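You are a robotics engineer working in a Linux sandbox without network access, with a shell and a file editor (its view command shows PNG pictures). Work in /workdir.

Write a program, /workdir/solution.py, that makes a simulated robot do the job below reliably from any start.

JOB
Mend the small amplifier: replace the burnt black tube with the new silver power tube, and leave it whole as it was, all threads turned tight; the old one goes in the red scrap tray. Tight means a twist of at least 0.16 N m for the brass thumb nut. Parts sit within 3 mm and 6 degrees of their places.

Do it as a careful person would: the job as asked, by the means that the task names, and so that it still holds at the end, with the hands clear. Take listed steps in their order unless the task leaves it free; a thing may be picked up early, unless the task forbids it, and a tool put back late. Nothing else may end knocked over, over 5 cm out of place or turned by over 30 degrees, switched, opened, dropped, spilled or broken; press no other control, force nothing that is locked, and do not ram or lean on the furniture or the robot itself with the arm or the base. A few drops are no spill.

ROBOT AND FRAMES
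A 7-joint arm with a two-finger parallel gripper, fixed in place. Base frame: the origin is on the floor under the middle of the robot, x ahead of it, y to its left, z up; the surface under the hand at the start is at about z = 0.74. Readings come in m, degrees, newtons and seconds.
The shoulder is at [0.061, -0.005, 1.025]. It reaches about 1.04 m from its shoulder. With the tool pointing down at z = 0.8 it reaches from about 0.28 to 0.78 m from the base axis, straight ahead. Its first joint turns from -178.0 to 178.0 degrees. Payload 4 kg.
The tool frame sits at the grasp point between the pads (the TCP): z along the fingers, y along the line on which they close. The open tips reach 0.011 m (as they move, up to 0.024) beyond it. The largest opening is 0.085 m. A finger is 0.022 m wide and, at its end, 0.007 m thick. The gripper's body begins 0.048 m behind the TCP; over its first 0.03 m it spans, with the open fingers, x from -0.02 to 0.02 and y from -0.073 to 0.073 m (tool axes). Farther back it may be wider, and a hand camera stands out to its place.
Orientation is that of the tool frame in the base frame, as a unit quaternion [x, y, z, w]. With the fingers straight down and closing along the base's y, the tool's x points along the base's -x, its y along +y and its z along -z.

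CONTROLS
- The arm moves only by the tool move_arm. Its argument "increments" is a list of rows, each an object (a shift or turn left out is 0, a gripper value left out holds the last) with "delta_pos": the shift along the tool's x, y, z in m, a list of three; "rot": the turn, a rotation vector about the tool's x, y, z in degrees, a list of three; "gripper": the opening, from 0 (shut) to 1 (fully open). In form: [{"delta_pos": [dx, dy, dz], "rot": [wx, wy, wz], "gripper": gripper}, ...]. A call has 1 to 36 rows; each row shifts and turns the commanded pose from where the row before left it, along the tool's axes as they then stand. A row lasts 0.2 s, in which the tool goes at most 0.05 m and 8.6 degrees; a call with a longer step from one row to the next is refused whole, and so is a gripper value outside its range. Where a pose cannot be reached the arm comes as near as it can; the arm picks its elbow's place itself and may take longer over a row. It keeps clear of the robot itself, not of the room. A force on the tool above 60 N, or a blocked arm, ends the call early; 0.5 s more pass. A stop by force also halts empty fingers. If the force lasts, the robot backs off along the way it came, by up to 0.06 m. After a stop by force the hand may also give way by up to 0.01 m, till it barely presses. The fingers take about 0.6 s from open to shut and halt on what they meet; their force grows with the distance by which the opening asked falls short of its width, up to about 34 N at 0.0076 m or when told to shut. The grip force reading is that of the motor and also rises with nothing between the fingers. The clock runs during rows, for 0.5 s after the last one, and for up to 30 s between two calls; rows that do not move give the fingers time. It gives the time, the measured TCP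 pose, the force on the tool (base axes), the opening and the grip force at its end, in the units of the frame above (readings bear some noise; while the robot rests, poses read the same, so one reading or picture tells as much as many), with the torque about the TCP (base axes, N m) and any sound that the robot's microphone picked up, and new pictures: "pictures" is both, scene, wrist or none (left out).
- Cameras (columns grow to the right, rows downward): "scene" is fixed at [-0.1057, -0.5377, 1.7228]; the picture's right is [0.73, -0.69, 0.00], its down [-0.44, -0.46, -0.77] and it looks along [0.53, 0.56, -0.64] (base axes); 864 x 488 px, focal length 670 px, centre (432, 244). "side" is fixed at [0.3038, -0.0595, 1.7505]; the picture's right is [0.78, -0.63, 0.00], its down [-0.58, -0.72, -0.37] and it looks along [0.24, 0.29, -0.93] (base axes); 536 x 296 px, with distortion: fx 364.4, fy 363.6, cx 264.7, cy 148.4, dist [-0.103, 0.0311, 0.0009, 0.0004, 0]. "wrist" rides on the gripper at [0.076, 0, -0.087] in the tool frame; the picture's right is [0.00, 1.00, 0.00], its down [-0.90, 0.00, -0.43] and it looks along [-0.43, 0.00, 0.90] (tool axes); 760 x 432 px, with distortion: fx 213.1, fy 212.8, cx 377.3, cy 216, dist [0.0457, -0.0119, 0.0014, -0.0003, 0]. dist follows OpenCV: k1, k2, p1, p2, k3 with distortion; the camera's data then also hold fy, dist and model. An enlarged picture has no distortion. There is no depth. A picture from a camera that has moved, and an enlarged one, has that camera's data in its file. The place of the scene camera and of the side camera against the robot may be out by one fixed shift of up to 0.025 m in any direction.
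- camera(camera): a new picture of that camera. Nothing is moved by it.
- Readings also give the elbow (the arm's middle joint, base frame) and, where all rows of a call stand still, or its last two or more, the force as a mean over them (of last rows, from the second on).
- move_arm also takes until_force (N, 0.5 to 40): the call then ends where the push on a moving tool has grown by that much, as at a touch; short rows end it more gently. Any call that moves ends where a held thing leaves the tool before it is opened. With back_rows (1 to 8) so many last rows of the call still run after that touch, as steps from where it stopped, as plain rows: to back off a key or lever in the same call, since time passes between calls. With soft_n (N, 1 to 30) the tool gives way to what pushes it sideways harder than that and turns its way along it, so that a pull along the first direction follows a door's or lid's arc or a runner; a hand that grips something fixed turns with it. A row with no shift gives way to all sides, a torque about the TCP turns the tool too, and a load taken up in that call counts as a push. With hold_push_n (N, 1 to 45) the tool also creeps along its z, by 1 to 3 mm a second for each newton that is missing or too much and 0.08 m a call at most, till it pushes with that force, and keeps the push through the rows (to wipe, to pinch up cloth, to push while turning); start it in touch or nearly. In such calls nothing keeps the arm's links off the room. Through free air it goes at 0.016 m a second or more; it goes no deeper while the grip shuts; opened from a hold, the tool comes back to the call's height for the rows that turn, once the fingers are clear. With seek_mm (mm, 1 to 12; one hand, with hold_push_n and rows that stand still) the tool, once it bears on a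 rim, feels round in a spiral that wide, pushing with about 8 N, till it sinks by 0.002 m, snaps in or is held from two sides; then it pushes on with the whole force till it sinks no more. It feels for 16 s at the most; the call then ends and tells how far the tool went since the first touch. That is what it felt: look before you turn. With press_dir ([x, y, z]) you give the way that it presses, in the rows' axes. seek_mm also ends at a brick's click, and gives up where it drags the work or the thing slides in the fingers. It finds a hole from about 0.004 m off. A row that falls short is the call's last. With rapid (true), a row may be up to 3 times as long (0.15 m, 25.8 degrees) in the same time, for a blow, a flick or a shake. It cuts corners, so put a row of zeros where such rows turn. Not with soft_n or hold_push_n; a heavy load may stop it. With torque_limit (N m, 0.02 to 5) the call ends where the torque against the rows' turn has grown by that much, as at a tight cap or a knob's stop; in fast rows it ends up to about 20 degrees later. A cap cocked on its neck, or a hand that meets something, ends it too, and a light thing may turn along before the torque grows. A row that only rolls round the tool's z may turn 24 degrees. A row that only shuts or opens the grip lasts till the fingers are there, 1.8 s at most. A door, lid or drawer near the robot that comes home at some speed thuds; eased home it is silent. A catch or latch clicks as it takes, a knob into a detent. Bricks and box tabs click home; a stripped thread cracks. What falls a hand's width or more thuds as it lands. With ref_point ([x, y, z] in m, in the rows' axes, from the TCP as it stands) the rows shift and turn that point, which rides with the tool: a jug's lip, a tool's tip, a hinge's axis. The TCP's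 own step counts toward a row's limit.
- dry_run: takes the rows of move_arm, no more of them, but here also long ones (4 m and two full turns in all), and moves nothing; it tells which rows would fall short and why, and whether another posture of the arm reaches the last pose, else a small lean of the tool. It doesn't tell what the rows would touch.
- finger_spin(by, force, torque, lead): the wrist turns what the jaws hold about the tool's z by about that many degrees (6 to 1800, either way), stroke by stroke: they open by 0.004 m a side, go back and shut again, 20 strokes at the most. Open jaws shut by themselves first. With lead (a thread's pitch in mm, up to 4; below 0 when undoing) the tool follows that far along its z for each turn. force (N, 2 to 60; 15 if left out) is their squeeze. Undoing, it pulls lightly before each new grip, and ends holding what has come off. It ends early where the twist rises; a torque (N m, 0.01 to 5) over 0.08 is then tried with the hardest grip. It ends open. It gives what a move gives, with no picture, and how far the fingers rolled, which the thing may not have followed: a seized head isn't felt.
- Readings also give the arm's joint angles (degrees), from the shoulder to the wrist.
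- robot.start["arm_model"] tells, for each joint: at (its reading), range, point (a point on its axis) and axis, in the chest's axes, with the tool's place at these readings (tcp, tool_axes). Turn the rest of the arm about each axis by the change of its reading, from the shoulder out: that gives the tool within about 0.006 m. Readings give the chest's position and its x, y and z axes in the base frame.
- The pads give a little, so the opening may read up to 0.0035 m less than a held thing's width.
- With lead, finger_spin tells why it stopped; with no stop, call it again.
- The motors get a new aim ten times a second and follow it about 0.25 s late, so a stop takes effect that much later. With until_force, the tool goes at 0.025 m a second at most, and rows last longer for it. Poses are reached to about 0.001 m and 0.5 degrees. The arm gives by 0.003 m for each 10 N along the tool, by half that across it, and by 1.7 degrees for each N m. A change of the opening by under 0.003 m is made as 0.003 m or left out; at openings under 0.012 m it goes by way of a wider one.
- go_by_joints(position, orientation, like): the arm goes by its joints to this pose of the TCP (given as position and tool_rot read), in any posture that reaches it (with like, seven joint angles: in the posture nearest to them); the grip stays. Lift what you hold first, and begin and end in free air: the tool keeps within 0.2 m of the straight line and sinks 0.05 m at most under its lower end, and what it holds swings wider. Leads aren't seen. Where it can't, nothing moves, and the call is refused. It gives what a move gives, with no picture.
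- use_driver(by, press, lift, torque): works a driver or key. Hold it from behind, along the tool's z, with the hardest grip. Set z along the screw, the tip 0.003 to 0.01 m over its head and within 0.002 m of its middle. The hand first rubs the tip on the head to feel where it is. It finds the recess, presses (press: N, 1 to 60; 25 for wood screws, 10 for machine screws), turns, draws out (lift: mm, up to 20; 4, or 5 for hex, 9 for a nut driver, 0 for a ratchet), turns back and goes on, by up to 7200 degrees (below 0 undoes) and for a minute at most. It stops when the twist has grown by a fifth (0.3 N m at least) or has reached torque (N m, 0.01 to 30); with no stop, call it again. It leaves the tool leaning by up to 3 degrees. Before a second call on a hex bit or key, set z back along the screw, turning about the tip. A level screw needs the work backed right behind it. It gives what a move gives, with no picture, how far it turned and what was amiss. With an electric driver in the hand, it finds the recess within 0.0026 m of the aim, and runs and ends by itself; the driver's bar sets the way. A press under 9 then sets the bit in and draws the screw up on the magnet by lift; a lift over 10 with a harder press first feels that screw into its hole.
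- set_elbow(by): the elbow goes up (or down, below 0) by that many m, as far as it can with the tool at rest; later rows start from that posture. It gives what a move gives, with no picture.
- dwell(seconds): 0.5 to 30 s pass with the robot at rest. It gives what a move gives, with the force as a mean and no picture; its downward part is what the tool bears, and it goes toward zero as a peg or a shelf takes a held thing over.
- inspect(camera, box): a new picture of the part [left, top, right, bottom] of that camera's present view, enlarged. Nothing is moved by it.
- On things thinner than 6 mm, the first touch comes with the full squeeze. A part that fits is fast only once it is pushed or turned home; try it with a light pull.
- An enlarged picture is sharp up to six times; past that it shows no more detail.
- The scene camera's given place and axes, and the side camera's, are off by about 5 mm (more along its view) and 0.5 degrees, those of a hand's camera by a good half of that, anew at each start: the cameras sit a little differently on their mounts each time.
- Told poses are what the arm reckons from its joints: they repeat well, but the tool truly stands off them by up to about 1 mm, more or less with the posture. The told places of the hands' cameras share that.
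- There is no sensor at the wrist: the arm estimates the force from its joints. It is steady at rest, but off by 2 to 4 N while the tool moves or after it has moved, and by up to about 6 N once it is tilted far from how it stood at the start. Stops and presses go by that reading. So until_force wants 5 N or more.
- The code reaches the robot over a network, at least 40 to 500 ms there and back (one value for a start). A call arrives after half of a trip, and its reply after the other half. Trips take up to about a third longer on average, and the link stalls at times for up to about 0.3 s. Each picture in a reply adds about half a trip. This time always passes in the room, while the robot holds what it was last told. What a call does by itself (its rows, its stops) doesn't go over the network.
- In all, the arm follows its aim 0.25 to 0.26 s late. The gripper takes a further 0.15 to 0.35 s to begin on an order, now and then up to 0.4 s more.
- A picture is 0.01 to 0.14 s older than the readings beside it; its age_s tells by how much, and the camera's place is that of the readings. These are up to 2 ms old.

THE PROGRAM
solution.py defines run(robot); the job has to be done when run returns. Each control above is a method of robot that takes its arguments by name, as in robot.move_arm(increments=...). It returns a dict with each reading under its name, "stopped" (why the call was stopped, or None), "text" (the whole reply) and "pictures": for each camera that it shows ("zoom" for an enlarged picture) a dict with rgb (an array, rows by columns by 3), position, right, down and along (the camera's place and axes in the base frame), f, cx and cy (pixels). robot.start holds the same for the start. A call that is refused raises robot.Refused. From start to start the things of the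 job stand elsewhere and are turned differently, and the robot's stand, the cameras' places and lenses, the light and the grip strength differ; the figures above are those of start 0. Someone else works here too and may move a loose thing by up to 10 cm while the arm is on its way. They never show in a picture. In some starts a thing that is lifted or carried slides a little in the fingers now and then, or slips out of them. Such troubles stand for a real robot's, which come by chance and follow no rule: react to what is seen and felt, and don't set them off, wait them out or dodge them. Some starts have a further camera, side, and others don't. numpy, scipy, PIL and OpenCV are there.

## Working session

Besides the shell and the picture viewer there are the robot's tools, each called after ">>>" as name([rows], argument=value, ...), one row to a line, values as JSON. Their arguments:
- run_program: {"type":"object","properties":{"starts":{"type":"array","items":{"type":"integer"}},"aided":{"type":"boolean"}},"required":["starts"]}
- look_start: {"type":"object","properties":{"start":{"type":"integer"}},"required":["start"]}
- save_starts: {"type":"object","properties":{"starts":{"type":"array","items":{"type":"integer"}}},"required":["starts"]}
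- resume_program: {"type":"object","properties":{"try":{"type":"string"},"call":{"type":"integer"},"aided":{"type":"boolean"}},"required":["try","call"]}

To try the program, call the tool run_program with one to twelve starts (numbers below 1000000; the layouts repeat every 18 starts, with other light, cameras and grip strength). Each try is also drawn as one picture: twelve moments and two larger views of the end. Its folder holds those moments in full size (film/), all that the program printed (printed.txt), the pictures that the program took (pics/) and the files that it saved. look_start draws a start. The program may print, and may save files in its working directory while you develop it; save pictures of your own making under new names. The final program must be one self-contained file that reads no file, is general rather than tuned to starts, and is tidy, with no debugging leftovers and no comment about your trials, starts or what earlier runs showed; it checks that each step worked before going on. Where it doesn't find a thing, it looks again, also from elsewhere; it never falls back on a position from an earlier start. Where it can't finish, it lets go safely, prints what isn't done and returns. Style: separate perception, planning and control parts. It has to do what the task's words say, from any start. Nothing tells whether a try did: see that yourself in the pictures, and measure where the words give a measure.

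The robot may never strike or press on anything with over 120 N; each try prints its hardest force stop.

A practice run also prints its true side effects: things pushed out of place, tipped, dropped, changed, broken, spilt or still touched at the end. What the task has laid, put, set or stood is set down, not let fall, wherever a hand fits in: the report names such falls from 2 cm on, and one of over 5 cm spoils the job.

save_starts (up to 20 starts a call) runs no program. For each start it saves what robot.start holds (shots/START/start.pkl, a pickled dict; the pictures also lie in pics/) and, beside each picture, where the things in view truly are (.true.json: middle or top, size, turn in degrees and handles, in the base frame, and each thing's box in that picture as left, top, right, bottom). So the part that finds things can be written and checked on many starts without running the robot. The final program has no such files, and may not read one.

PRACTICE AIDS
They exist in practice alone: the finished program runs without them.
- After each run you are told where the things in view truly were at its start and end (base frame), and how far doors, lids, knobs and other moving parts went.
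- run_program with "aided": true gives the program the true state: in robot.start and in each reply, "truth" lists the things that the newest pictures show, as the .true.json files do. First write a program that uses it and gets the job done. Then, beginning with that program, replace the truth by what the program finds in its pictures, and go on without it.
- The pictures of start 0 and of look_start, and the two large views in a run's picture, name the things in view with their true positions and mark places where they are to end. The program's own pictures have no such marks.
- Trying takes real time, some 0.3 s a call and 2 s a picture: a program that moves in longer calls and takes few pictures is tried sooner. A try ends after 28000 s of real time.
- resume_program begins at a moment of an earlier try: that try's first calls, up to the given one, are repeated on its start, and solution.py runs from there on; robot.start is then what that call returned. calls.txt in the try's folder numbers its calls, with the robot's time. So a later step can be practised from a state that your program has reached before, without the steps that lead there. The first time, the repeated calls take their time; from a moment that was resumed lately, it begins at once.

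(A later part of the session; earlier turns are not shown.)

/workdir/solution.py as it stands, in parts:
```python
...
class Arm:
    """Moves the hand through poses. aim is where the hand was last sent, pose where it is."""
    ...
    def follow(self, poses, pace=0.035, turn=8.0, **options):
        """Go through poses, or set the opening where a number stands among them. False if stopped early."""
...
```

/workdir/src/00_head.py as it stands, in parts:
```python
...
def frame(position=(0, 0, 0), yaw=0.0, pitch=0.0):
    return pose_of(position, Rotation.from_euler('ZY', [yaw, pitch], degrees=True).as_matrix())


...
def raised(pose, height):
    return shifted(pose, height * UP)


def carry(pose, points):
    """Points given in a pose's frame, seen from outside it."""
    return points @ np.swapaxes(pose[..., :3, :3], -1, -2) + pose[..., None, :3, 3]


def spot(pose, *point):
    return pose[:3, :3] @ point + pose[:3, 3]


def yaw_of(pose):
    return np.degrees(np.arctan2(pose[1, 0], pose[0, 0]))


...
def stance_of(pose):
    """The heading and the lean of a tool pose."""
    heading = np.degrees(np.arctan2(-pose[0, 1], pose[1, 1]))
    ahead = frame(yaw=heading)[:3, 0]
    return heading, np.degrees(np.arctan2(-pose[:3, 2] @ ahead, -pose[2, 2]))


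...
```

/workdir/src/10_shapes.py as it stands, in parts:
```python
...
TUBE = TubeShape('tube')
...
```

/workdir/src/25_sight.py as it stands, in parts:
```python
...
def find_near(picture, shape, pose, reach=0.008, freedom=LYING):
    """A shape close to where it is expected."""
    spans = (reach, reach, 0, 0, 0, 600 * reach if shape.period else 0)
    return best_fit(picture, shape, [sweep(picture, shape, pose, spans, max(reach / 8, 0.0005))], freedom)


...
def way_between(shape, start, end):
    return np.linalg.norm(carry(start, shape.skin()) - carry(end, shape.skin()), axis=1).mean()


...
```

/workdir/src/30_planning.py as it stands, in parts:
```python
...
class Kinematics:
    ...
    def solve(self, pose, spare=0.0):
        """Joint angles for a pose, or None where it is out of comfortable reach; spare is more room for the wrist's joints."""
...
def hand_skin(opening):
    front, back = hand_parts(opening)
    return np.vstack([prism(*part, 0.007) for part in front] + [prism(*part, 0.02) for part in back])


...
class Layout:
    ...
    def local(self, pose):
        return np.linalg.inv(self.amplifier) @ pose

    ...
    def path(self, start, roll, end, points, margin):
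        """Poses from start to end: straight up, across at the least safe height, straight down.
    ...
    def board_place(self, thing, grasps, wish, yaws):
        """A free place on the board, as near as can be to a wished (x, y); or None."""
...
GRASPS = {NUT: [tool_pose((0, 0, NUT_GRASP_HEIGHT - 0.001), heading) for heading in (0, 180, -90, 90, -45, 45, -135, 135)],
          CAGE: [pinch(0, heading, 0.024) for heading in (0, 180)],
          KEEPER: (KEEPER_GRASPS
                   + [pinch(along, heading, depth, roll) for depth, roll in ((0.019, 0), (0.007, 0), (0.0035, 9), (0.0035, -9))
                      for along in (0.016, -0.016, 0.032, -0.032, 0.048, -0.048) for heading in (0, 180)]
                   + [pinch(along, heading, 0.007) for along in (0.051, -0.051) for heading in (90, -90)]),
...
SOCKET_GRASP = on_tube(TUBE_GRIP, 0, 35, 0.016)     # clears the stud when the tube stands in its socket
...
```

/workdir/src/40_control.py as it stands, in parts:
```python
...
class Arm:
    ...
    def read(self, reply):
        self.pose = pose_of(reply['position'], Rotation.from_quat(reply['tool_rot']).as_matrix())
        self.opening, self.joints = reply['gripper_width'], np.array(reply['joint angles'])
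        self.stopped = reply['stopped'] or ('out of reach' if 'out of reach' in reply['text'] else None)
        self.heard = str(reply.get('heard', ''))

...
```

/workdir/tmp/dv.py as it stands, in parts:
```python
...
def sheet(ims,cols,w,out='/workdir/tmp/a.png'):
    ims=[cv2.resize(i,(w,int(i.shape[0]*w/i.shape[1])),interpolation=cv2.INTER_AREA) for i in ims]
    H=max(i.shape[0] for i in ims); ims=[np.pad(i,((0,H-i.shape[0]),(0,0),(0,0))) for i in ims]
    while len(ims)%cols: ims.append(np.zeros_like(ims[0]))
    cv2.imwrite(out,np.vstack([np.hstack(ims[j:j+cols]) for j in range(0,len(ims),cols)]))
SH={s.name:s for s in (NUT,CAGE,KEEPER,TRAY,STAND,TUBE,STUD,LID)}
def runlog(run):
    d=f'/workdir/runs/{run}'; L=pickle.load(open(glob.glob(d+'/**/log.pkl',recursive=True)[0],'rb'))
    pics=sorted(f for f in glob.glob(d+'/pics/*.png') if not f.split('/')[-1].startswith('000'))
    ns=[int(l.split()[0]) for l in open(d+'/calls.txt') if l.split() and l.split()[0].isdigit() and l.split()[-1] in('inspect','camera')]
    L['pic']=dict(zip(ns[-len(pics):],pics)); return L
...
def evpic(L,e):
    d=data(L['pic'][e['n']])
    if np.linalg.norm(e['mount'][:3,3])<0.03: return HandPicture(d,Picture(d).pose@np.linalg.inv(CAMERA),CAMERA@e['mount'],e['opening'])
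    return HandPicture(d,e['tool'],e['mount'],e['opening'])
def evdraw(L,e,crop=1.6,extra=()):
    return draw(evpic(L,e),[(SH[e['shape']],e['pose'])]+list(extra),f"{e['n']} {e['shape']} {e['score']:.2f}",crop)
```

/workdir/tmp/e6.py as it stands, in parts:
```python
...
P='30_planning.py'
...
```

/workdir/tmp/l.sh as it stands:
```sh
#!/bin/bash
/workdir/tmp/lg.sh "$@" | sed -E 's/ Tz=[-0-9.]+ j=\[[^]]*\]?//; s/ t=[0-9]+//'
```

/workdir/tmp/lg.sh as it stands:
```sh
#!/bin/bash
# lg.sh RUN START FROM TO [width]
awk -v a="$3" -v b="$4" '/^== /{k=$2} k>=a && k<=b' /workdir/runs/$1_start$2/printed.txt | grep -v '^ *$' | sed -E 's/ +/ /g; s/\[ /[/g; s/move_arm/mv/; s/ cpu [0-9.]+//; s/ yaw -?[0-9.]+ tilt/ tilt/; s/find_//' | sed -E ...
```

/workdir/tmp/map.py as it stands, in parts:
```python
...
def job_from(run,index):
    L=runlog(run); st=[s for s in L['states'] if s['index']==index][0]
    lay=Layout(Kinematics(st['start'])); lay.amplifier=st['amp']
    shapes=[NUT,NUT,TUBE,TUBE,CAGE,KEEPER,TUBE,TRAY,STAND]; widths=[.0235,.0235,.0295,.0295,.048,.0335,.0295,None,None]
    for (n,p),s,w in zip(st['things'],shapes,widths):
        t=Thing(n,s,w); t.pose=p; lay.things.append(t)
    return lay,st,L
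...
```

View /workdir/tmp/a.png

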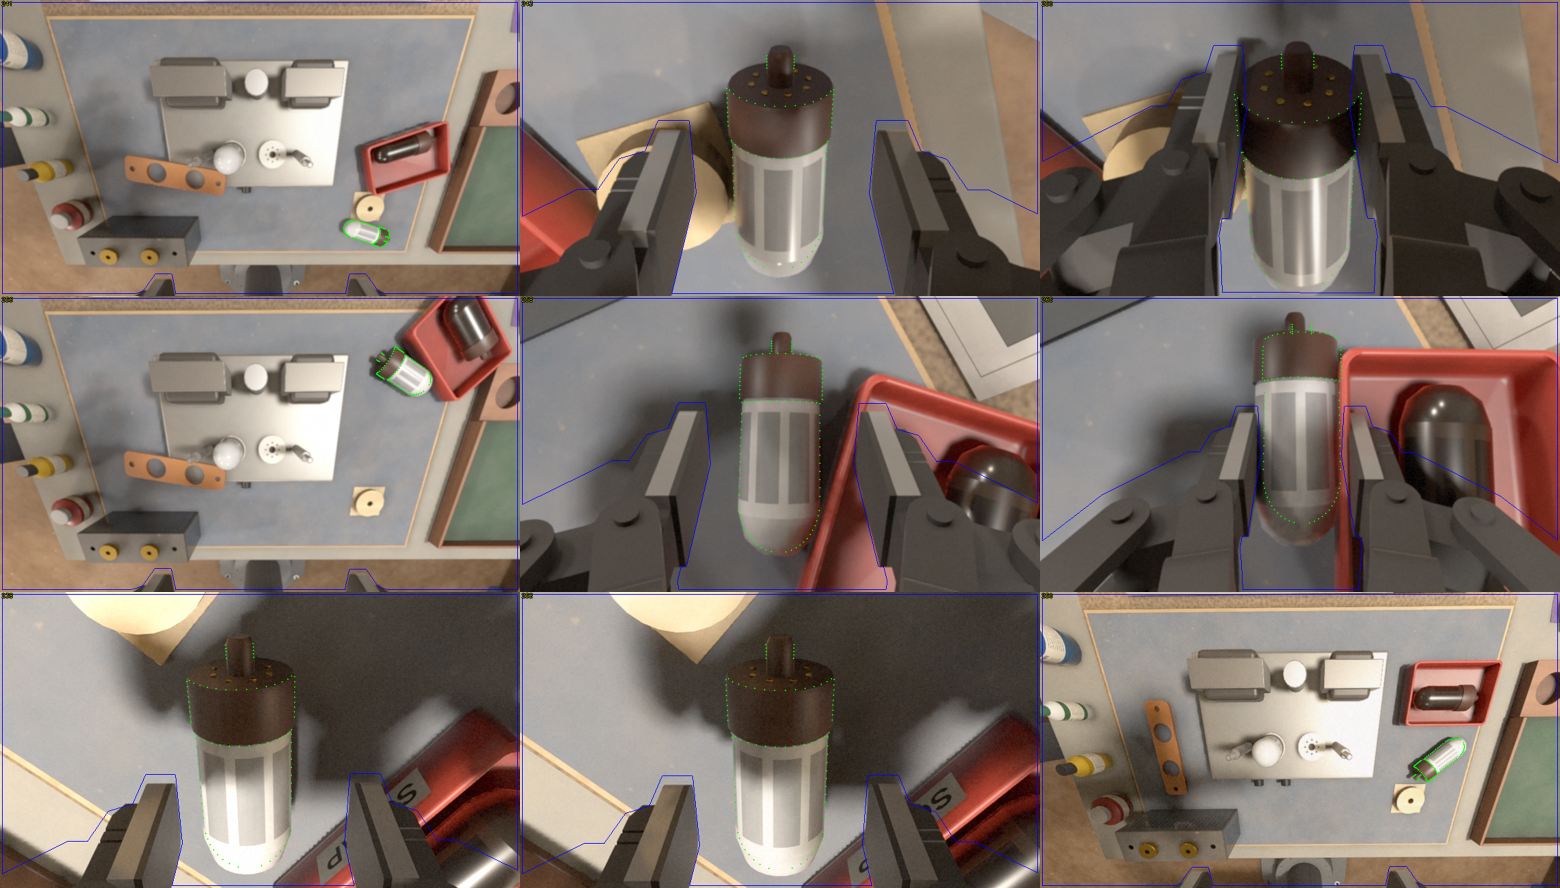

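```bash
cd /workdir; grep -A0 "\[24[2-9]\]\|\[25[0-3]\]\|\[220\]\|\[218\]" runs/023_start56/printed.txt | cut -c1-200; ls runs/023_start56/film; cat > tmp/t17.py <<'E'
import sys; argv=sys.argv; sys.argv=sys.argv[:1]
exec(open('/workdir/tmp/map.py').read())
lay,st,L=job_from('023_start56',10)
e=[e for e in L['events'] if e['n']==250][-1]
tube=lay.things[6]; tube.pose=None; grip=np.linalg.inv(e['tool'])@e['pose']
for t in lay.things: print(t.name, None if t.pose is None else lay.local(t.pose)[:3,3]*1000)
for ng in [SOCKET_GRASP, GRASPS[TUBE][0]]:
    p=lay.board_place(tube,[ng,np.linalg.inv(grip)],(-0.09,-0.12),(180, -135, 135, -150, 150, -120, 120, -90, 90, -45, 45, 0))
    if p is not None: break
print(lay.local(p)[:3,3],yaw_of(lay.local(p)))
tgt=raised(p@np.linalg.inv(grip),0.02)
pts=np.vstack([hand_skin(0.031),carry(grip,tube.skin)])
for q in lay.path(e['tool'],float(argv[1]),tgt,pts,0.014):
    l=lay.local(q); print(l[:3,3]*1000,np.round(stance_of(l)),round(carry(l,pts)[:,2].min()*1000), lay.kinematics.solve(q))
E
python3 tmp/t17.py -100
```

```text
  [218] move_arm 19  t=427 p=[-118.2 -148.    66.7] h=71.9 l=1.5 w=36.7 F=[-1.9  1.2  2.3] Tz=0.21 j=[ -6  38  12  99  -9  42 -85]  
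--
  [220] move_arm 32  t=438 p=[-139.2 -211.7   71. ] h=-109.1 l=28.6 w=36.7 F=[-0.6 -0.6  2.5] Tz=0.27 j=[-70  59 -54  91  20  53  88]  
--
  [242] move_arm 21  t=498 p=[-140.2 -212.3   67.1] h=72.2 l=1.4 w=46.0 F=[ 0.2 -0.7 -0.3] Tz=0.33 j=[ -4  40  28  99 -23  45 -63]  
--
  [244] move_arm 1  t=499 p=[-139.3 -213.2   62.5] h=71.7 l=1.8 w=46.0 F=[-0.3 -0.5  0.8] Tz=0.1 j=[ -3  41  29 100 -24  44 -64]  
  [245] move_arm 1  t=500 p=[-139.6 -213.2   59.6] h=71.6 l=1.8 w=46.0 F=[-0.2 -0.5  1.4] Tz=0.19 j=[ -3  41  28 100 -24  44 -63]  
  [246] move_arm 7 {'until_force': 9} t=502 p=[-139.7 -212.9   27.2] h=71.6 l=1.5 w=46.0 F=[ 0.4 -0.8  1.2] Tz=0.1 j=[ -5  44  26 101 -26  39 -61]  
  [247] move_arm 1  t=503 p=[-139.5 -212.8   27.7] h=71.8 l=1.5 w=46.0 F=[ 0.4 -0.8  1.2] Tz=0.08 j=[ -5  44  26 101 -26  39 -61]  
  [248] move_arm 1  t=505 p=[-139.7 -213.7   27.8] h=71.7 l=1.3 w=30.8 F=[-1.4 -1.4  1.1] Tz=0.18 j=[ -5  44  26 101 -26  40 -61]  
  [249] move_arm 3 {'until_force': 18} t=506 p=[-139.9 -213.1   37.7] h=71.7 l=1.3 w=30.8 F=[-0.6 -0.5  0.5] Tz=0.1 j=[ -5  43  27 101 -25  41 -62]  
--
  [251] move_arm 26  t=523 p=[ 106.5 -176.7   55.3] h=-135.8 l=0.4 w=0.0 F=[-0.1 -0.2  3.8] Tz=0.38 j=[-14  67  -7  35   6  76  54] STOP stopped in row 26: the held thing left the tool; the commanded 
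--
  [252] dwell 0  t=524 p=[ 106.5 -176.6   55.2] h=-135.8 l=0.4 w=0.0 F=[-0.3 -0.4  3. ] Tz=0.38 j=[-14  67  -7  35   6  76  54]  
  [253] move_arm 23  t=530 p=[   0.2 -105.2  185.1] h=90.0 l=-0.1 w=85.0 F=[-1.   1.3  2.3] Tz=0.12 j=[  2  42  20  67 -14  72 -72]  
00_0s.png
01_59s.png
02_96s.png
03_140s.png
04_206s.png
05_295s.png
06_364s.png
07_524s.png
08_735s.png
09_905s.png
10_1081s.png
11_1234s.png
left nut [-129.79  197.58  104.  ]
right nut [-130.47  141.59  104.  ]
left tube [ 0. 26. 64.]
black tube [  -4.23 -252.51   19.54]
cage [-130.13  169.59   92.  ]
keeper bar [-28.18 104.93  58.  ]
silver tube None
scrap tray [ -13.66 -224.87   30.  ]
stand [ -90.03 -189.23   14.  ]
[ 0.11 -0.17  0.02] -135.0
[-139.9  -213.09   73.69] [72.  1.] 46 [-22.82  37.61   0.    98.89   1.95  43.51 -86.65]
[-128.79 -211.39   73.69] [79.  1.] 46 [-22.52  38.44   0.    97.06   1.01  44.35 -79.34]
[-117.69 -209.68   73.69] [86.  0.] 46 [-22.22  39.43   0.    94.9    0.14  45.63 -72.11]
[-106.58 -207.98   73.69] [93. -0.] 46 [-21.62  40.4    0.    92.78   0.    46.82 -65.68]
[ -95.48 -206.28   83.37] [99. -0.] 56 [-20.98  40.5    0.    90.18   0.    49.31 -59.38]
[ -84.37 -204.57   84.41] [106.  -0.] 57 [-20.36  41.43   0.    87.93   0.    50.63 -53.06]
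[ -73.27 -202.87   86.79] [113.  -0.] 59 [-19.77  42.28   0.    85.56   0.    52.15 -46.71]
[ -62.16 -201.17   86.79] [120.  -0.] 59 [-19.2   43.36   0.    83.25   0.    53.38 -40.35]
[ -51.06 -199.46   86.79] [127.  -0.] 59 [-18.65  44.47   0.    80.88   0.    54.65 -33.96]
[ -39.95 -197.76   86.79] [134.  -0.] 59 [-18.12  45.6    0.    78.43   0.    55.96 -27.55]
[ -28.85 -196.06   86.79] [141.  -0.] 59 [-17.61  46.78   0.    75.9    0.    57.32 -21.13]
[ -17.74 -194.35   86.79] [148.  -0.] 59 [-17.11  47.98   0.    73.29   0.    58.72 -14.68]
[  -6.64 -192.65   86.79] [155.  -0.] 59 [-16.63  49.23   0.    70.58   0.    60.18  -8.22]
[   4.47 -190.95   86.79] [162.  -0.] 59 [-16.17  50.53   0.    67.77   0.    61.7   -1.74]
[  15.57 -189.24   86.79] [169.  -0.] 59 [-15.72  51.87   0.    64.84   0.    63.28   4.75]
[  26.68 -187.54   86.79] [176.  -0.] 59 [-15.29  53.28   0.    61.78   0.    64.94  11.26]
[  37.78 -185.84   85.81] [-177.   -0.] 58 [-14.87  54.81   0.    58.62   0.    66.56  17.78]
[  48.89 -184.13   85.81] [-170.   -0.] 58 [-14.47  56.36   0.    55.22   0.    68.41  24.31]
[  59.99 -182.43   85.81] [-163.   -0.] 58 [-14.08  58.     0.    51.61   0.    70.38  30.86]
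[  71.1  -180.73   85.81] [-156.   -0.] 58 [-13.7   59.75   0.    47.74   0.    72.5   37.42]
[  82.2  -179.02   84.14] [-150.    0.] 57 [-13.33  61.74   0.    43.65   0.    74.6   43.99]
[  93.31 -177.32   73.53] [-143.    0.] 46 [-12.98  64.35   0.    39.81  -0.    75.83  50.57]
[ 104.41 -175.62   73.53] [-136.    0.] 46 [-12.63  66.64   0.    34.66  -0.01  78.68  57.17]
[ 104.41 -175.62   47.84] [-136.    0.] 20 [-12.63  67.98   0.    36.43  -0.01  75.58  57.17]
```

```bash
cd /workdir; python3 -c "
import cv2,numpy as np
a=[cv2.imread('runs/023_start56/film/'+f) for f in ('06_364s.png','07_524s.png')]
print(a[0].shape); cv2.imwrite('tmp/a.png',np.hstack(a))"; grep -l "MOVED" runs/0*/printed.txt | wc -l; grep -h "MOVED red\|MOVED silver" runs/01*/printed.txt runs/020*/printed.txt | cut -c1-150 | head -20
```

```text
(400, 640, 3)
41
    !!MOVED silver power tube [-0.6 25.7 92.8] was [array([ -63.7, -230.3,   15.8])]
    !!MOVED silver power tube [-0.6 25.7 92.9] was [array([-126.7, -176.2,   14.9])]
    !!MOVED silver power tube [-0.7 25.6 94.5] was [array([-127.5, -154.6,   17.5])]
    !!MOVED silver power tube [-141.3 -291.6   13.1] was [array([-107.5, -256.4,   17.1])]
    !!MOVED silver power tube [-0.1 25.2 94.1] was [array([-107.5, -256.4,   17.1]), array([-141.3, -292.6,   13.1])]
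    !!MOVED silver power tube [-0.4 26.1 93. ] was [array([-113.6, -248.9,   16. ])]
    !!MOVED silver power tube [ 0.2 25.5 93.8] was [array([-167.8, -126.3,   14.8])]
    !!MOVED silver power tube [-1.7 25.1 93.1] was [array([-144.9, -189.2,   15.1])]
    !!MOVED silver power tube [-0.2 25.6 93. ] was [array([ -98.5, -143.4,   16. ])]
    !!MOVED silver power tube [-0.3 25.1 95.7] was [array([-158.5, -176. ,   17.7])]
    !!MOVED silver power tube [-0.1 26.4 94.9] was [array([-127.2,  -13.7,   17.9])]
    !!MOVED silver power tube [-0.2 25.6 94.7] was [array([-110.2,  -53.9,   17.7])]
    !!MOVED silver power tube [-1.2 25.8 93.6] was [array([-119.3,  -54.1,   16.6])]
    !!MOVED silver power tube [-0.6 25.8 92.8] was [array([ -63.5, -230.4,   15.8])]
    !!MOVED silver power tube [ 0.2 25.5 95.1] was [array([-127.5, -154.7,   18.1])]
    !!MOVED silver power tube [-0.4 26.  93.4] was [array([-113.6, -248.9,   16.4])]
    !!MOVED silver power tube [-1.7 25.1 93. ] was [array([-144.9, -190.1,   15. ])]
    !!MOVED silver power tube [-0.1 26.4 94.9] was [array([-127.2,  -13.7,   17.9])]
    !!MOVED silver power tube [-0.6 25.7 92.9] was [array([ -63.6, -230.4,   15.9])]
    !!MOVED silver power tube [ 0.4 25.8 92.7] was [array([-126.4, -176.3,   14.7])]
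```

View /workdir/tmp/a.png

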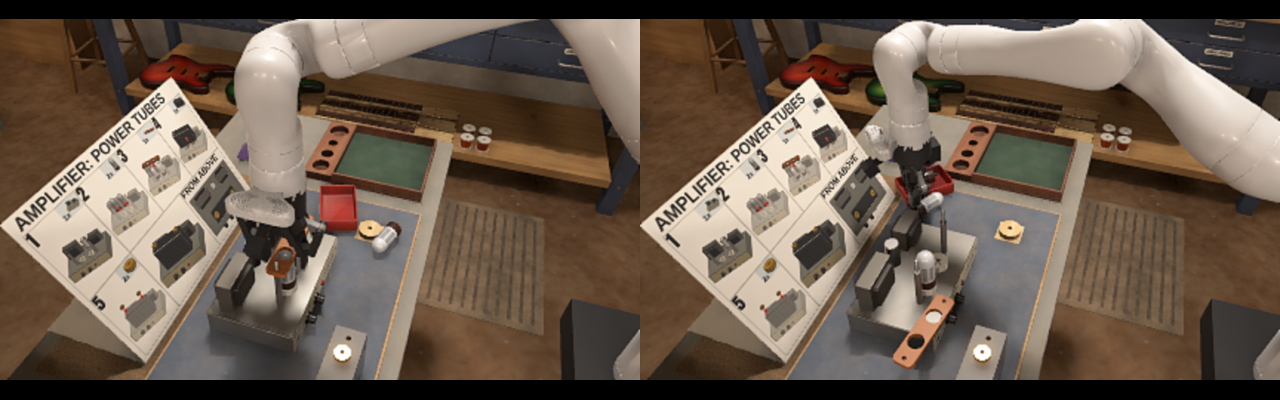

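```bash
cd /workdir; cat >> tmp/t17.py <<'E'
path=lay.path(e['tool'],-62.,tgt,pts,0.014)
src=''.join(open(f).read() for f in sorted(glob.glob('/workdir/src/[0-4]*.py')))
src+=f'''
PATH=np.array({np.array(path).tolist()}); AMP=np.array({lay.amplifier.tolist()})
np.set_printoptions(precision=1,suppress=True)
def run(robot):
    st=dict(robot.dwell(seconds=8.0))
    arm=Arm.__new__(Arm); arm.robot=robot; arm.read(st); arm.aim=arm.pose
    def show(tag):
        r=robot.camera(camera='wrist')
        print(tag,(np.linalg.inv(AMP)@arm.pose)[:3,3]*1000,round(arm.opening*1000,1),arm.stopped,[(t['name'][:9],(np.linalg.inv(AMP)@np.r_[t['centre'],1])[:3]*1000,t['yaw'],t.get('tilt')) for t in r['truth'] if 'centre' in t and ('tray' in t['name'] or ('silver' in t['name'] and t['centre'][2]!=0.84))])
    show('s')
    for i in range(0,len(PATH),4):
        try: arm.follow(list(PATH[i:i+4]),pace=0.022)
        except Trouble as t: print(t)
        show(i)
'''
open('/workdir/solution.py','w').write(src)
E
python3 tmp/t17.py -62 | tail -1
```

```text
[ 104.41 -175.62   47.84] [-136.    0.] 20 [-12.63  67.98   0.    36.43  -0.01  75.58  57.17]
```

>>> resume_program(try="023_start56", call=250, aided=true)

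```text
start 56: the program ran to its end; ended at 525 s after 14 calls; force stops 0; side effects: none; picture: runs/024_start56/film.png
truly, at the start (base frame, m): tube cage middle [0.633, 0.025, 0.843], turned -90.0 degrees; silver power tube middle [0.506, -0.151, 0.762], turned 155.0 degrees; brass thumb nut middle [0.633, 0.083, 0.895], turned -90.0 degrees; brass thumb nut middle [0.633, -0.033, 0.895], turned -90.0 degrees; scrap top [0.62, -0.2, 0.752], turned 109.0 degrees
truly, at the end (base frame, m): tube keeper bar middle [0.605, 0.13, 0.801], turned -100.0 degrees; tube cage middle [0.503, 0.194, 0.793], turned -90.0 degrees; silver power tube middle [0.633, 0.05, 0.84], turned -90.0 degrees; silver power tube middle [0.499, -0.069, 0.763], turned -69.0 degrees; brass thumb nut middle [0.503, 0.224, 0.845], turned -77.0 degrees; brass thumb nut middle [0.503, 0.167, 0.845], turned -72.0 degrees; burnt black tube middle [0.638, -0.192, 0.767], turned 18.0 degrees; scrap top [0.621, -0.2, 0.752], turned 108.0 degrees; red scrap tray middle [0.621, -0.2, 0.763], turned 108.0 degrees; amplifier chassis middle [0.656, 0.025, 0.823], turned -90.0 degrees; blue job board middle [0.623, 0.015, 0.75], turned -90.0 degrees; amplifier leaflet middle [0.903, 0.015, 0.873], turned -90.0 degrees; purple polishing cloth middle [0.845, -0.372, 0.761], its own corners [[0.778, -0.396, 0.741], [0.865, -0.467, 0.742], [0.913, -0.38, 0.764], [0.777, -0.31, 0.741]], 18% lying open; wooden care kit middle [0.598, -0.4, 0.755], turned -90.0 degrees
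s [-139.7 -213.1   37.8] 30.8 None [('silver po', array([-132.7, -191.2,   25.1]), 156.0, 92), ('red scrap', array([ -12.8, -224.6,   16.1]), 109.0, 2)]
0 [-120.4 -213.6   74.8] 31.2 None [('silver po', array([-123.8, -200.2,   38.1]), 107.0, 149), ('red scrap', array([ -12.8, -224.6,   16.1]), 109.0, 2)]
the load slipped out of the fingers
4 [ -62.6 -202.1   86.3] 0.0 stopped in row 4: the held thing left the tool; the commanded pose is now the measured one [('silver po', array([-123.5, -121.2,   16.1]), -93.0, 92), ('red scrap', array([ -12.8, -224.6,   16.1]), 108.0, 2)]
8 [ -17.5 -195.    85.8] 0.0 None [('silver po', array([-134.4,  -93.2,   16.1]), -69.0, 92), ('red scrap', array([ -12.8, -224.6,   16.1]), 108.0, 2)]
12 [  27.  -187.8   87.3] 0.0 None [('silver po', array([-134.4,  -93.2,   16.1]), -69.0, 92), ('red scrap', array([ -12.8, -224.6,   16.1]), 108.0, 2)]
16 [  70.5 -181.    85.3] 0.0 None [('silver po', array([-134.4,  -93.2,   16.1]), -69.0, 92), ('red scrap', array([ -12.8, -224.6,   16.1]), 108.0, 2)]
20 [ 104.6 -176.    47.6] 0.0 None [('silver po', array([-134.4,  -93.2,   16.1]), -69.0, 92), ('red scrap', array([ -12.8, -224.6,   16.1]), 108.0, 2)]
```

```bash
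cd /workdir; cat > tmp/t18.py <<'E'
exec(open('/workdir/tmp/dv.py').read())
import os
from multiprocessing import Pool
def one(run):
    out=[]; rng=np.random.default_rng(1)
    try: L=runlog(run)
    except Exception as ex: return out
    seen=set()
    for e in L['events'][::-1]:
        if e['f']!='find_near' or e['shape'] not in('tube','keeper bar','scrap tray') or abs(e['pose'][2,0])>0.4 or e['n'] in seen or e['n'] not in L['pic'] or e['tool'][2,3]>0.95: continue
        sh=SH[e['shape']]; seen.add(e['n'])
        c=spot(e['pose'],*np.mean(sh.bounds,axis=0))
        T=[t for t in e['truth'] if 'centre' in t and np.linalg.norm(t['centre']-c)<0.005]
        if not T: continue
        wrong=[]
        if sum(1 for o in out if o[2]==sh.name)<1:
            p=evpic(L,e)
            for k in range(5):
                a=rng.uniform(0,6.28) if k>1 else np.pi*k; d=rng.uniform(0.018,0.05)
                g=e['pose']@frame((d*np.cos(a),d*np.sin(a),0),rng.normal()*(15 if k>1 else 2))
                q,s=find_near(p,sh,g,0.012)
                if sh is TUBE: q,s=find_near(p,sh,q)
                if way_between(sh,q,e['pose'])>0.005: wrong.append(s)
        out.append((run,e['n'],sh.name,e['score'],wrong))
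    return out
runs=[os.path.basename(d) for d in sorted(glob.glob('/workdir/runs/01[7-9]*')+glob.glob('/workdir/runs/02[03]*'))]
with Pool(2) as P: R=sum(P.map(one,runs),[])
for n in ('tube','keeper bar','scrap tray'):
    r=[x for x in R if x[2]==n]; print(n,len(r),np.percentile([x[3] for x in r],[0,2,5,10,50]),'wrong',np.percentile(sum([x[4] for x in r],[]),[50,75,90,95,99,100]))
    print(sorted({(x[0],round(x[3],1)) for x in r if x[3]<0.9}))
E
python3 tmp/t18.py
```

```text
tube 140 [0.61 0.65 0.66 0.7  1.1 ] wrong [0.3  0.35 0.44 0.52 0.65 0.67]
[('018_start17', 0.8), ('018_start17', 0.9), ('018_start33', 0.8), ('020_start37', 0.8), ('023_start51', 0.6), ('023_start51', 0.7), ('023_start51', 0.8)]
keeper bar 117 [0.65 0.99 1.14 1.16 1.29] wrong [0.19 0.69 0.74 0.77 0.82 0.84]
[('023_start56', 0.7)]
scrap tray 30 [1.24 1.25 1.26 1.28 1.32] wrong [0.33 0.59 0.7  0.75 0.78 0.79]
[]
```

```bash
cd /workdir; for s in 49 52 57; do bash tmp/l.sh 023 $s 8 9 165 | grep -B7 -m1 "did not close" ; echo; done
```

```text
 <188> near keeper bar s=1.30 [-29.4 60.6 58. ] yaw -175.2 el 0.0 moved [-0.4 -0.2 0. 0. 0. -0.1] TRUE d=[0.7 -0.3 -0.1] tilt 0
 [189] mv 1 p=[-61.4 54.1 112. ] h=-175.1 l=-0.0 w=50.0 F=[0.4 -0.8 2.8] 
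 [190] mv 1 p=[-61.5 54. 110. ] h=-175.1 l=-0.0 w=50.0 F=[0.6 -0.7 2.3] 
 [191] mv 7 {9} p=[-60.9 54.1 77.9] h=-175.1 l=-0.1 w=50.0 F=[0.3 -1.7 2.6] 
 [192] mv 1 p=[-60.7 54.4 78.7] h=-175.1 l=-0.0 w=50.0 F=[0.2 -1.5 2.5] 
 [193] mv 1 p=[-61.3 54. 80. ] h=-175.1 l=0.1 w=0.0 F=[-0.8 -1.9 4.7] 
 [194] mv 1 p=[-61.2 53.8 78.8] h=-175.1 l=0.1 w=46.1 F=[0.7 -1.3 2.2] 
take off the keeper bar: the fingers did not close on the keeper bar

 <205> near keeper bar s=1.42 [-91.1 84.9 8. ] yaw -115.6 el 0.0 moved [-0. -0.5 0. 0. 0. -0.1] TRUE d=[-0. -0.9 0.7] tilt 180
 [206] mv 1 p=[-114.8 44. 62.3] h=64.4 l=0.1 w=50.0 F=[2.2 0.8 1.7] 
 [207] mv 1 p=[-115.1 43.7 60.3] h=64.4 l=0.1 w=50.0 F=[2.2 1. 1.7] 
 [208] mv 7 {9} p=[-114.9 43.3 28.3] h=64.3 l=0.0 w=50.0 F=[1.2 -0.1 2.1] 
 [209] mv 1 p=[-114.7 43.2 28.5] h=64.4 l=0.1 w=50.0 F=[1.1 -0.1 2. ] 
 [210] mv 1 p=[-114.4 43.4 31.1] h=64.3 l=-0.1 w=0.0 F=[0.2 0. 6.1] 
 [211] mv 1 p=[-114.5 43.4 30.8] h=64.3 l=-0.0 w=45.7 F=[1.7 0.3 0.9] 
take off the keeper bar: the fingers did not close on the keeper bar

 <208> near keeper bar s=1.41 [-85.6 87.4 8. ] yaw -106.6 el 0.0 moved [1. -0.3 0. 0. 0. -0.1] TRUE d=[0.5 -0.2 -2. ] tilt 0
 [209] mv 1 p=[-103. 42.7 62.1] h=73.5 l=-0.1 w=45.2 F=[-0.4 -0.1 1.4] 
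 [210] mv 1 p=[-102.7 42.6 59.5] h=73.4 l=-0.0 w=45.2 F=[1.1 0.5 1.1] 
 [211] mv 7 {9} p=[-102.3 42.5 28.2] h=73.4 l=-0.0 w=45.2 F=[1.7 -0.3 0.6] 
 [212] mv 1 p=[-102.3 42.6 28.5] h=73.4 l=-0.1 w=45.2 F=[1.6 -0.3 0.6] 
 [213] mv 1 p=[-101. 42.4 33.3] h=73.4 l=-0.2 w=0.0 F=[-0.7 -0.1 7.7] 
 [214] mv 1 p=[-100.8 42.4 33.2] h=73.4 l=-0.3 w=45.6 F=[0.1 -0.7 -0.8] 
take off the keeper bar: the fingers did not close on the keeper bar
```

```bash
cd /workdir; for f in runs/0{08,09,10,11,12,13,14,15,16,17,18,19,20,21,22,23}_*/printed.txt; do [ -f $f ] && grep -H "slipped out\|is not in the fingers" $f | grep -v SUMMARY | cut -c1-120; done | sed 's/runs\///; s/\/printed.txt//' ; ls -d runs/0{08,09,10,11,12,13,14,15,16,17,18,19,20,21,22,23}_* 2>/dev/null | cut -c6-8 | uniq -c | tr '\n' ' '; echo; grep -H "SLIDE" runs/0{15,16,17,18,19,20,21,22,23}_*/printed.txt | awk '{print $1,$3,$4,$5}' | sed 's/runs\///; s/\/printed.txt//' | uniq | cut -c1-60 | tr '\n' ';'
```

```text
022_start50:take off the cage: the load slipped out of the fingers
023_start53:take off the cage: the load slipped out of the fingers
023_start56:fit the silver tube: the load slipped out of the fingers
      2 008       6 009       4 010      12 011       1 012       5 013       1 014       4 015      12 016       1 017      12 018       1 019      12 020      10 021      10 022      10 023 
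015_start1: brass thumb nut;015_start2: brass thumb nut;015_start26: brass thumb nut;015_start26: tube keeper bar;015_start26: brass thumb nut;015_start3: brass thumb nut;015_start3: silver power tube;015_start3: brass thumb nut;016_start10: brass thumb nut;016_start11: brass thumb nut;016_start12: brass thumb nut;016_start13: brass thumb nut;016_start14: brass thumb nut;016_start26: brass thumb nut;016_start26: tube cage [;016_start28: brass thumb nut;016_start29: brass thumb nut;016_start29: tube cage [-0.4;016_start29: tube keeper bar;016_start29: tube cage [-0.4;016_start29: brass thumb nut;016_start30: brass thumb nut;016_start30: silver power tube;016_start30: brass thumb nut;016_start31: brass thumb nut;016_start31: tube keeper bar;016_start31: silver power tube;016_start32: brass thumb nut;016_start8: brass thumb nut;018_start26: tube keeper bar;018_start34: tube cage [;020_start14: tube keeper bar;020_start44: silver power tube;020_start44: brass thumb nut;021_start54: tube cage [0.2;023_start50: silver power tube;023_start54: tube cage [-0.6;023_start54: tube cage [;023_start57: tube cage [0.2;
```

```bash
cd /workdir; grep -H "TEXT.*left the tool" runs/0*/printed.txt | cut -d/ -f2 | uniq -c | tr '\n' ';'; echo; grep -H "HEARD thud\|HEARD crash" runs/0{08,09,10,11,12,13,14,15,16,17,18,19,20}_*/printed.txt | cut -d/ -f2 | uniq -c | tr '\n' ';'; echo; bash tmp/l.sh 023 53 6 7 170 | head -40;  bash tmp/l.sh 023 52 7 9 170 | grep -B6 -A6 "thud"
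```

```text
      2 011_start1;      1 011_start29;      1 011_start30;      2 011_start4;      2 018_start14;      1 018_start31;      1 018_start33;      1 018_start34;      1 022_start50;      1 023_start53;      1 023_start56;
      1 011_start1;      1 011_start29;      1 015_start26;      1 018_start34;
== 6 take off the cage (after call 147)
 [148] mv 5 p=[0.3 -0.6 181.6] h=-90.0 l=0.0 w=63.9 F=[-0.9 0.1 -0.8] 
 <149> near cage s=0.80 [-0.1 -0.6 142. ] yaw -90.2 el 0.0 moved [0.6 -0.1 0. 0. 0. -0.2] TRUE d=[-0. -0. 0.3] tilt 0
 [150] mv 1 p=[-0.3 -0.1 175.4] h=-90.5 l=-0.3 w=63.9 F=[0.8 -0.2 -1.1] 
 [151] mv 1 p=[-0.5 -0.1 174.3] h=-90.4 l=-0.2 w=63.9 F=[0.8 -0.2 -1.5] 
 [152] mv 7 {9} p=[-0.2 0.1 141.3] h=-90.4 l=-0.2 w=63.9 F=[1.1 0. -1.6] 
 [153] mv 1 p=[0.7 -0.6 141.8] h=-89.7 l=0.2 w=63.9 F=[1.3 -0.1 -1.6] 
 [154] mv 1 p=[0.3 -0.8 141.8] h=-89.9 l=0.2 w=47.9 F=[1. 0.3 -1.4] 
 [155] mv 27 {18} p=[-0.1 -0.5 250.9] h=-89.7 l=0.2 w=7.1 F=[0.1 0.4 -1.9] STOP27
 TEXT stopped in row 27: the held thing left the tool; the commanded pose is now the measured one
take off the cage: the load slipped out of the fingers
 [156] dwell 0 p=[-0.1 -0.4 250.8] h=-89.7 l=0.2 w=0.0 F=[0.6 0.4 -2.4] 
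 [157] mv 5 p=[0.5 -0.7 181.8] h=-90.3 l=0.1 w=64.3 F=[0.8 0.3 -0.3] 
 <158> near cage s=0.39 [9.1 -0.7 142. ] yaw -89.7 el 0.0 moved [0.1 9.1 0. 0. 0. 0.4] TRUE d=[8.1 -0.1 -12.7] tilt 7
 [159] mv 1 p=[-0.3 -1. 175.7] h=-90.3 l=0.1 w=64.3 F=[0.5 0.4 -1. ] 
 [160] mv 1 p=[-0.1 -0.8 173.9] h=-90.3 l=0.2 w=64.3 F=[0.5 0.6 -1.3] 
 [161] mv 7 {9} p=[-0.4 -1. 141.7] h=-90.3 l=0.2 w=64.3 F=[0.5 0.3 -2. ] 
 [162] mv 1 p=[-0.5 -1. 142.3] h=-90.3 l=0.2 w=64.3 F=[0.4 0.3 -1.8] 
 [163] mv 1 p=[-0.2 -0.1 142.5] h=-90.2 l=-0.2 w=47.9 F=[-0.3 0.2 -2.1] 
 [164] mv 27 {18} p=[-0. -0.7 250.3] h=-90.2 l=-0.2 w=47.9 F=[-0.5 1.3 -4.3] 
 <165> in_fingers cage s=0.74 [-0.1 -0.3 260. ] yaw -90.0 el 0.0 moved [-0. -0. 10. -0. 0.4 0.2] TRUE d=[-0.1 0.3 -0.6] tilt 0
 [166] mv 19 p=[-129.9 169.8 101.2] h=-90.2 l=-0.2 w=47.9 F=[0.2 0.7 -3.4] 
 <167> in_fingers cage s=0.75 [-130.3 170.6 110.9] yaw -90.4 el 0.0 moved [-0.3 -0.3 -0. -0. -0. -0.3] TRUE d=[-0.9 0.4 -0.7] tilt 0
 [168] mv 1 p=[-129.8 169.9 99.7] h=-89.9 l=-0.2 w=47.9 F=[0.7 0.3 -3.6] 
 [169] mv 2 {8} p=[-129.8 169.9 91.5] h=-89.7 l=-0.2 w=47.9 F=[1.3 0.5 -3.4] 
 [170] mv 7 {5.5} p=[-129.5 169.1 81.7] h=-89.8 l=0.0 w=47.9 F=[1.1 -0.4 -3.5] STOP7
 [171] mv 1 p=[-129.5 169.2 81.9] h=-89.8 l=0.0 w=62.6 F=[1. -0.3 -1.4] 
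 [172] mv 2 p=[-130.4 169.2 121.8] h=-89.8 l=0.0 w=62.6 F=[1.8 -1.2 -1.6] 
 <173> near cage s=0.90 [-129.7 170. 92. ] yaw -89.8 el 0.0 moved [0. 0.3 0. 0. 0. 0.2] TRUE d=[-0.3 -0.1 0.3] tilt 0
== 7 tell the burnt tube (after call 173)
 [174] mv 18 p=[0.7 0.7 200.1] h=-179.6 l=-0.0 w=85.3 F=[-0.4 0.1 -0.6] 
 brightness 129.0
 brightness 23.0
 [188] mv 7 {9} p=[0.1 31.6 140.8] h=-89.9 l=0.1 w=49.3 F=[1.5 0.1 1.5] 
 [189] mv 1 p=[-0.2 31.5 141.1] h=-89.9 l=0.3 w=49.3 F=[1.2 0.3 0.8] 
 [190] mv 1 p=[-0.2 32.3 141.6] h=-89.9 l=0.0 w=33.1 F=[1.1 -0.7 0.5] 
 [191] mv 8 {18} p=[-0.9 32.4 170.5] h=-89.9 l=0.0 w=33.1 F=[1.1 0.6 -2. ] 
 <192> in_fingers keeper bar s=1.32 [-0.9 0.4 165.6] yaw -89.8 el 0.3 moved [0.2 -0.1 0. 0. 0. 0.1] TRUE d=[0. -0.6 1.3] tilt 1
 [193] mv 6 p=[-12.6 94. 190.6] h=-96.0 l=-0.0 w=33.1 F=[1.8 -0.9 -0.5] 
 [194] mv 1 p=[-12.6 94. 190.5] h=-96.0 l=0.1 w=41.8 F=[1.5 -1.1 -0.1] HEARD thud
 [195] dwell 0 p=[-12.6 94. 190.5] h=-96.0 l=0.1 w=41.8 F=[1.7 -1.2 -0.1] 
 [196] mv 1 p=[-12.6 94. 190.5] h=-96.0 l=0.1 w=41.8 F=[1.5 -1.2 -0.1] 
 [197] mv 1 p=[-13.6 93.8 220.5] h=-96.0 l=0.1 w=41.8 F=[1.9 0.3 -0.2] 
 [198] mv 1 p=[-13.2 93.6 220.8] h=-96.0 l=0.1 w=0.0 F=[1.7 0.4 0.2] 
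 !!DROP 8 0.08024932747113435
take off the keeper bar: dropped
```

```bash
cd /workdir; for r in 011_start1 011_start29 011_start30 011_start4 018_start14 018_start31 018_start33 018_start34 022_start50; do awk -v r=$r '/^== /{s=$0} /TEXT.*left the tool/{print r, s, "|", substr(prev,1,95)} {prev=$0}' runs/$r/printed.txt | cut -c1-190; done
```

```text
011_start1 == 6 take off the keeper bar (after call 140) |   [150] move_arm 14  t=359 p=[-68.3   5.6 183.8] h=-90.2 l=-0.3 w=0.0 F=[ 5.4  0.8 -0.8] Tz=0.0
011_start1 == 6 take off the keeper bar (after call 140) |   [163] move_arm 27  t=385 p=[-118.4    6.8   89.4] h=178.6 l=0.1 w=0.0 F=[2.4 0.4 1.4] Tz=0.04
011_start29 == 6 take off the keeper bar (after call 141) |   [151] move_arm 14  t=394 p=[-46.9   3.4 192.3] h=-90.0 l=-0.3 w=5.3 F=[1.2 1.  0.9] Tz=-0.05 
011_start30 == 4 take off the right nut (after call 72) |   [125] move_arm 20  t=301 p=[-51.8 149.5  93. ] h=-90.2 l=-2.4 w=0.0 F=[ 0.4 -2.6 -0.5] Tz=-0.
011_start4 == 3 take off the left nut (after call 19) |   [67] move_arm 14  t=180 p=[ 10.1 149.6  45.4] h=-89.7 l=0.1 w=0.0 F=[0.2 0.3 0.1] Tz=0.18 j=[
011_start4 == 13 tighten the left nut (after call 413) |   [424] move_arm 14  t=888 p=[  9.1 151.3 128.6] h=-90.0 l=-0.3 w=0.0 F=[ 0.5  1.2 -0.3] Tz=0.0
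018_start14 == 11 put back the cage (after call 266) |   [276] move_arm 19  t=528 p=[-121.5  141.4  149.1] h=-90.4 l=0.1 w=5.9 F=[-0.7 -0.1  0.5] Tz=-
018_start14 == 12 tighten the right nut (after call 312) |   [324] move_arm 5  t=612 p=[  0.9 -26.6 181.6] h=-89.8 l=0.0 w=0.0 F=[ 0.7 -1.  -0.6] Tz=-0.05
018_start31 == 9 fit the silver tube (after call 203) |   [215] move_arm 22  t=495 p=[-118.5 -135.5   73.9] h=149.4 l=-0.2 w=0.0 F=[-0.6 -1.4 -0.2] Tz=
018_start33 == 5 take off the cage (after call 147) |   [155] move_arm 29 {'until_force': 18} t=358 p=[  0.7   0.6 173.2] h=-89.8 l=0.2 w=37.8 F=[ 0.
018_start34 == 5 take off the cage (after call 147) |   [155] move_arm 29 {'until_force': 18} t=350 p=[ -0.5  -0.9 240.6] h=-90.0 l=0.1 w=0.0 F=[ 0.6
022_start50 == 6 take off the cage (after call 164) |   [172] move_arm 27 {'until_force': 18} t=391 p=[  0.1  -0.8 170. ] h=-90.3 l=-0.1 w=15.9 F=[ 0
```

```bash
cd /workdir; for s in 41 53; do bash tmp/l.sh 023 $s 8 9 175 | sed -n '/DROP/,$p' | grep -v "mv 1 \|dwell\|perched" | head -24; echo; done; cat > tmp/t19.py <<'E'
exec(open('/workdir/tmp/dv.py').read())
ims=[]
for s in (41,52,53,57):
    L=runlog(f'023_start{s}')
    ev=[e for e in L['events'] if e['shape']=='keeper bar' and e['step']==8 and e['f']=='find_around' and e['pose'] is not None]
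    for e in (ev[0],ev[-1] if s!=41 else ev[1]): ims.append(evdraw(L,e,2.2))
sheet(ims,4,380)
E
python3 tmp/t19.py
```

```text
 !!DROP 8 0.07636853268344217
take off the keeper bar: dropped
 [183] mv 16 p=[0.2 0.5 184.3] h=179.9 l=-0.1 w=85.3 F=[0.5 1.3 2.1] 
 <184> near keeper bar s=0.14 [4.1 3.5 136. ] yaw -91.1 el 0.0 moved [-3.5 4.1 0. 0. 0. -1.1] TRUE d=[72.1 -71.7 116.3] tilt 120
 [185] mv 9 p=[-40.3 -9.4 311. ] h=179.9 l=0.0 w=85.3 F=[0. 1.3 -0.2] 
 <186> around keeper bar s=0.70 [169.9 187.1 8. ] yaw 90.0 el 0.0 TRUE d=[237.9 112. -11.7] tilt 120
 <186> near keeper bar s=0.70 [169.9 187.2 8. ] yaw 90.0 el 0.0 moved [0.1 0. 0. 0. 0. 0. ] TRUE d=[237.9 112. -11.7] tilt 120
 [187] mv 15 p=[-80.1 -170.6 239.5] h=179.9 l=-0.0 w=85.3 F=[0.8 1.7 1.2] 
 <188> around keeper bar s=0.48 [-216.2 52.4 8. ] yaw 89.9 el 0.0 TRUE d=[-148.1 -22.8 -11.7] tilt 120
 [189] mv 25 p=[-81.1 151.6 240.3] h=-179.6 l=-0.1 w=85.3 F=[1.2 -0.1 -0.4] 
 <190> around keeper bar s=0.47 [-4.7 122.5 8. ] yaw -0.0 el 0.0 TRUE d=[63.4 47.3 -11.7] tilt 120
 [191] mv 17 p=[-119.8 -51.3 268.7] h=-89.8 l=0.3 w=85.3 F=[-0.5 1.3 0.3] 
 <192> around keeper bar s=0.80 [-67.8 75.1 8. ] yaw 76.8 el 0.0 TRUE d=[0.3 -0.1 -11.7] tilt 120
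 <192> near keeper bar s=0.82 [-67.4 74.9 8. ] yaw 79.2 el 0.0 moved [-0.1 -0.4 0. 0. 0. 2.4] TRUE d=[0.6 -0.3 -11.7] tilt 120
 [193] mv 29 p=[-120.1 50. 268. ] h=89.8 l=0.3 w=85.3 F=[0.6 0.4 -0.2] 
 <194> around keeper bar s=0.65 [-66.4 75.1 8. ] yaw 77.7 el 0.0 TRUE d=[1.6 -0.1 -11.7] tilt 120
 <194> near keeper bar s=0.71 [-68.5 75.8 8. ] yaw 76.2 el 0.0 moved [0.2 2.2 0. 0. 0. -1.5] TRUE d=[-0.5 0.6 -11.7] tilt 120
 [195] mv 16 p=[-97.5 75.4 109.1] h=-179.8 l=-0.2 w=85.3 F=[-1. 0.4 1. ] 
 <196> near keeper bar s=0.39 [-77.1 79.3 8. ] yaw -101.0 el 0.0 moved [-2.5 -10.4 0. 0. 0. -0.2] TRUE d=[-9.1 4.1 -11.7] tilt 120
take off the keeper bar: the hand has no room around the keeper bar
 [198] mv 12 p=[-0.1 -0.4 185. ] h=-179.9 l=-0.2 w=85.3 F=[-1.4 1. 0.4] 
 <199> near keeper bar s=0.15 [3.7 3.1 136. ] yaw -90.9 el 0.0 moved [-3.1 3.7 0. 0. 0. -0.9] TRUE d=[71.8 -72.1 116.3] tilt 120
 [200] mv 9 p=[-40.5 -9.2 309.5] h=179.9 l=0.1 w=85.3 F=[0.3 0.4 0.3] 
 <201> around keeper bar s=0.69 [170.4 187.7 8. ] yaw 90.0 el 0.0 TRUE d=[238.5 112.5 -11.7] tilt 120

 !!DROP 8 0.06919738616812646
take off the keeper bar: dropped
 [192] mv 16 p=[0.4 0.2 185.7] h=-180.0 l=-0.1 w=84.7 F=[1.6 0.7 0. ] 
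 <193> near keeper bar s=0.17 [3.2 1.8 136. ] yaw -89.4 el 0.0 moved [-1.8 3.2 0. 0. 0. 0.6] TRUE d=[95.5 -73.3 128.3] tilt 0
 [194] mv 9 p=[-40.7 -10.6 309.6] h=-179.9 l=0.3 w=84.7 F=[1.6 0.6 -1. ] 
 <195> around keeper bar s=1.42 [-91.8 76. 8. ] yaw 76.8 el 0.0 TRUE d=[0.4 0.8 0.3] tilt 0
 <195> near keeper bar s=1.42 [-91.8 76. 8. ] yaw 76.8 el 0.0 moved [0. -0. 0. 0. 0. 0.] TRUE d=[0.4 0.8 0.3] tilt 0
 [196] mv 21 p=[-106.9 30.5 68.5] h=76.8 l=-0.0 w=50.0 F=[0.7 1.5 -1.1] 
 <197> near keeper bar s=1.40 [-92.8 75.9 8. ] yaw -103.3 el 0.0 moved [0.3 -1. 0. 0. 0. -0.1] TRUE d=[-0.6 0.7 0.3] tilt 0
 [200] mv 7 {9} p=[-107.6 30.1 28.1] h=76.4 l=-0.1 w=50.0 F=[0.4 0.2 -1.6] 
take off the keeper bar: the fingers did not close on the keeper bar
 [205] mv 22 p=[0.7 -0.3 181.9] h=-180.0 l=-0.5 w=85.3 F=[-0.2 1. 0.1] 
 <206> near keeper bar s=0.18 [4.1 -0.2 136. ] yaw -89.8 el 0.0 moved [0.2 4.1 0. 0. 0. 0.2] TRUE d=[97.3 -76.4 128.3] tilt 0
 [207] mv 9 p=[-40.9 -10.1 310.6] h=179.9 l=0.1 w=85.3 F=[0.3 0.1 -0.8] 
 <208> around keeper bar s=1.41 [-92.7 77.5 8. ] yaw 75.9 el 0.0 TRUE d=[0.5 1.4 0.3] tilt 0
 <208> near keeper bar s=1.41 [-92.7 77.5 8. ] yaw 75.9 el 0.0 moved [0. 0. 0. 0. 0. 0.] TRUE d=[0.5 1.4 0.3] tilt 0
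 [209] mv 21 p=[-107.5 31.1 67.7] h=76.2 l=0.3 w=50.0 F=[-0.1 0.2 -0.9] 
 <210> near keeper bar s=1.41 [-93.2 77.4 8. ] yaw -104.2 el 0.0 moved [0.3 -0.5 0. 0. 0. -0.1] TRUE d=[-0. 1.2 0.3] tilt 0
 [213] mv 7 {9} p=[-109. 31.7 28.4] h=75.7 l=0.1 w=50.0 F=[-0.3 0.9 -1.4] 
take off the keeper bar: the fingers did not close on the keeper bar
 [218] mv 21 p=[0.4 0.1 181.8] h=179.9 l=0.2 w=85.3 F=[0.5 0.7 0.1] 
 <219> near keeper bar s=0.24 [4. 2.2 136. ] yaw -88.8 el 0.0 moved [-2.2 4. 0. 0. 0. 1.2] TRUE d=[83.2 -71. 128.3] tilt 0
 [220] mv 9 p=[-40.3 -10.4 310.4] h=179.9 l=-0.0 w=85.3 F=[0.9 1.8 -1.6] 
 <221> around keeper bar s=1.38 [-78.7 73.8 8. ] yaw 73.8 el 0.0 TRUE d=[0.5 0.6 0.3] tilt 0
```

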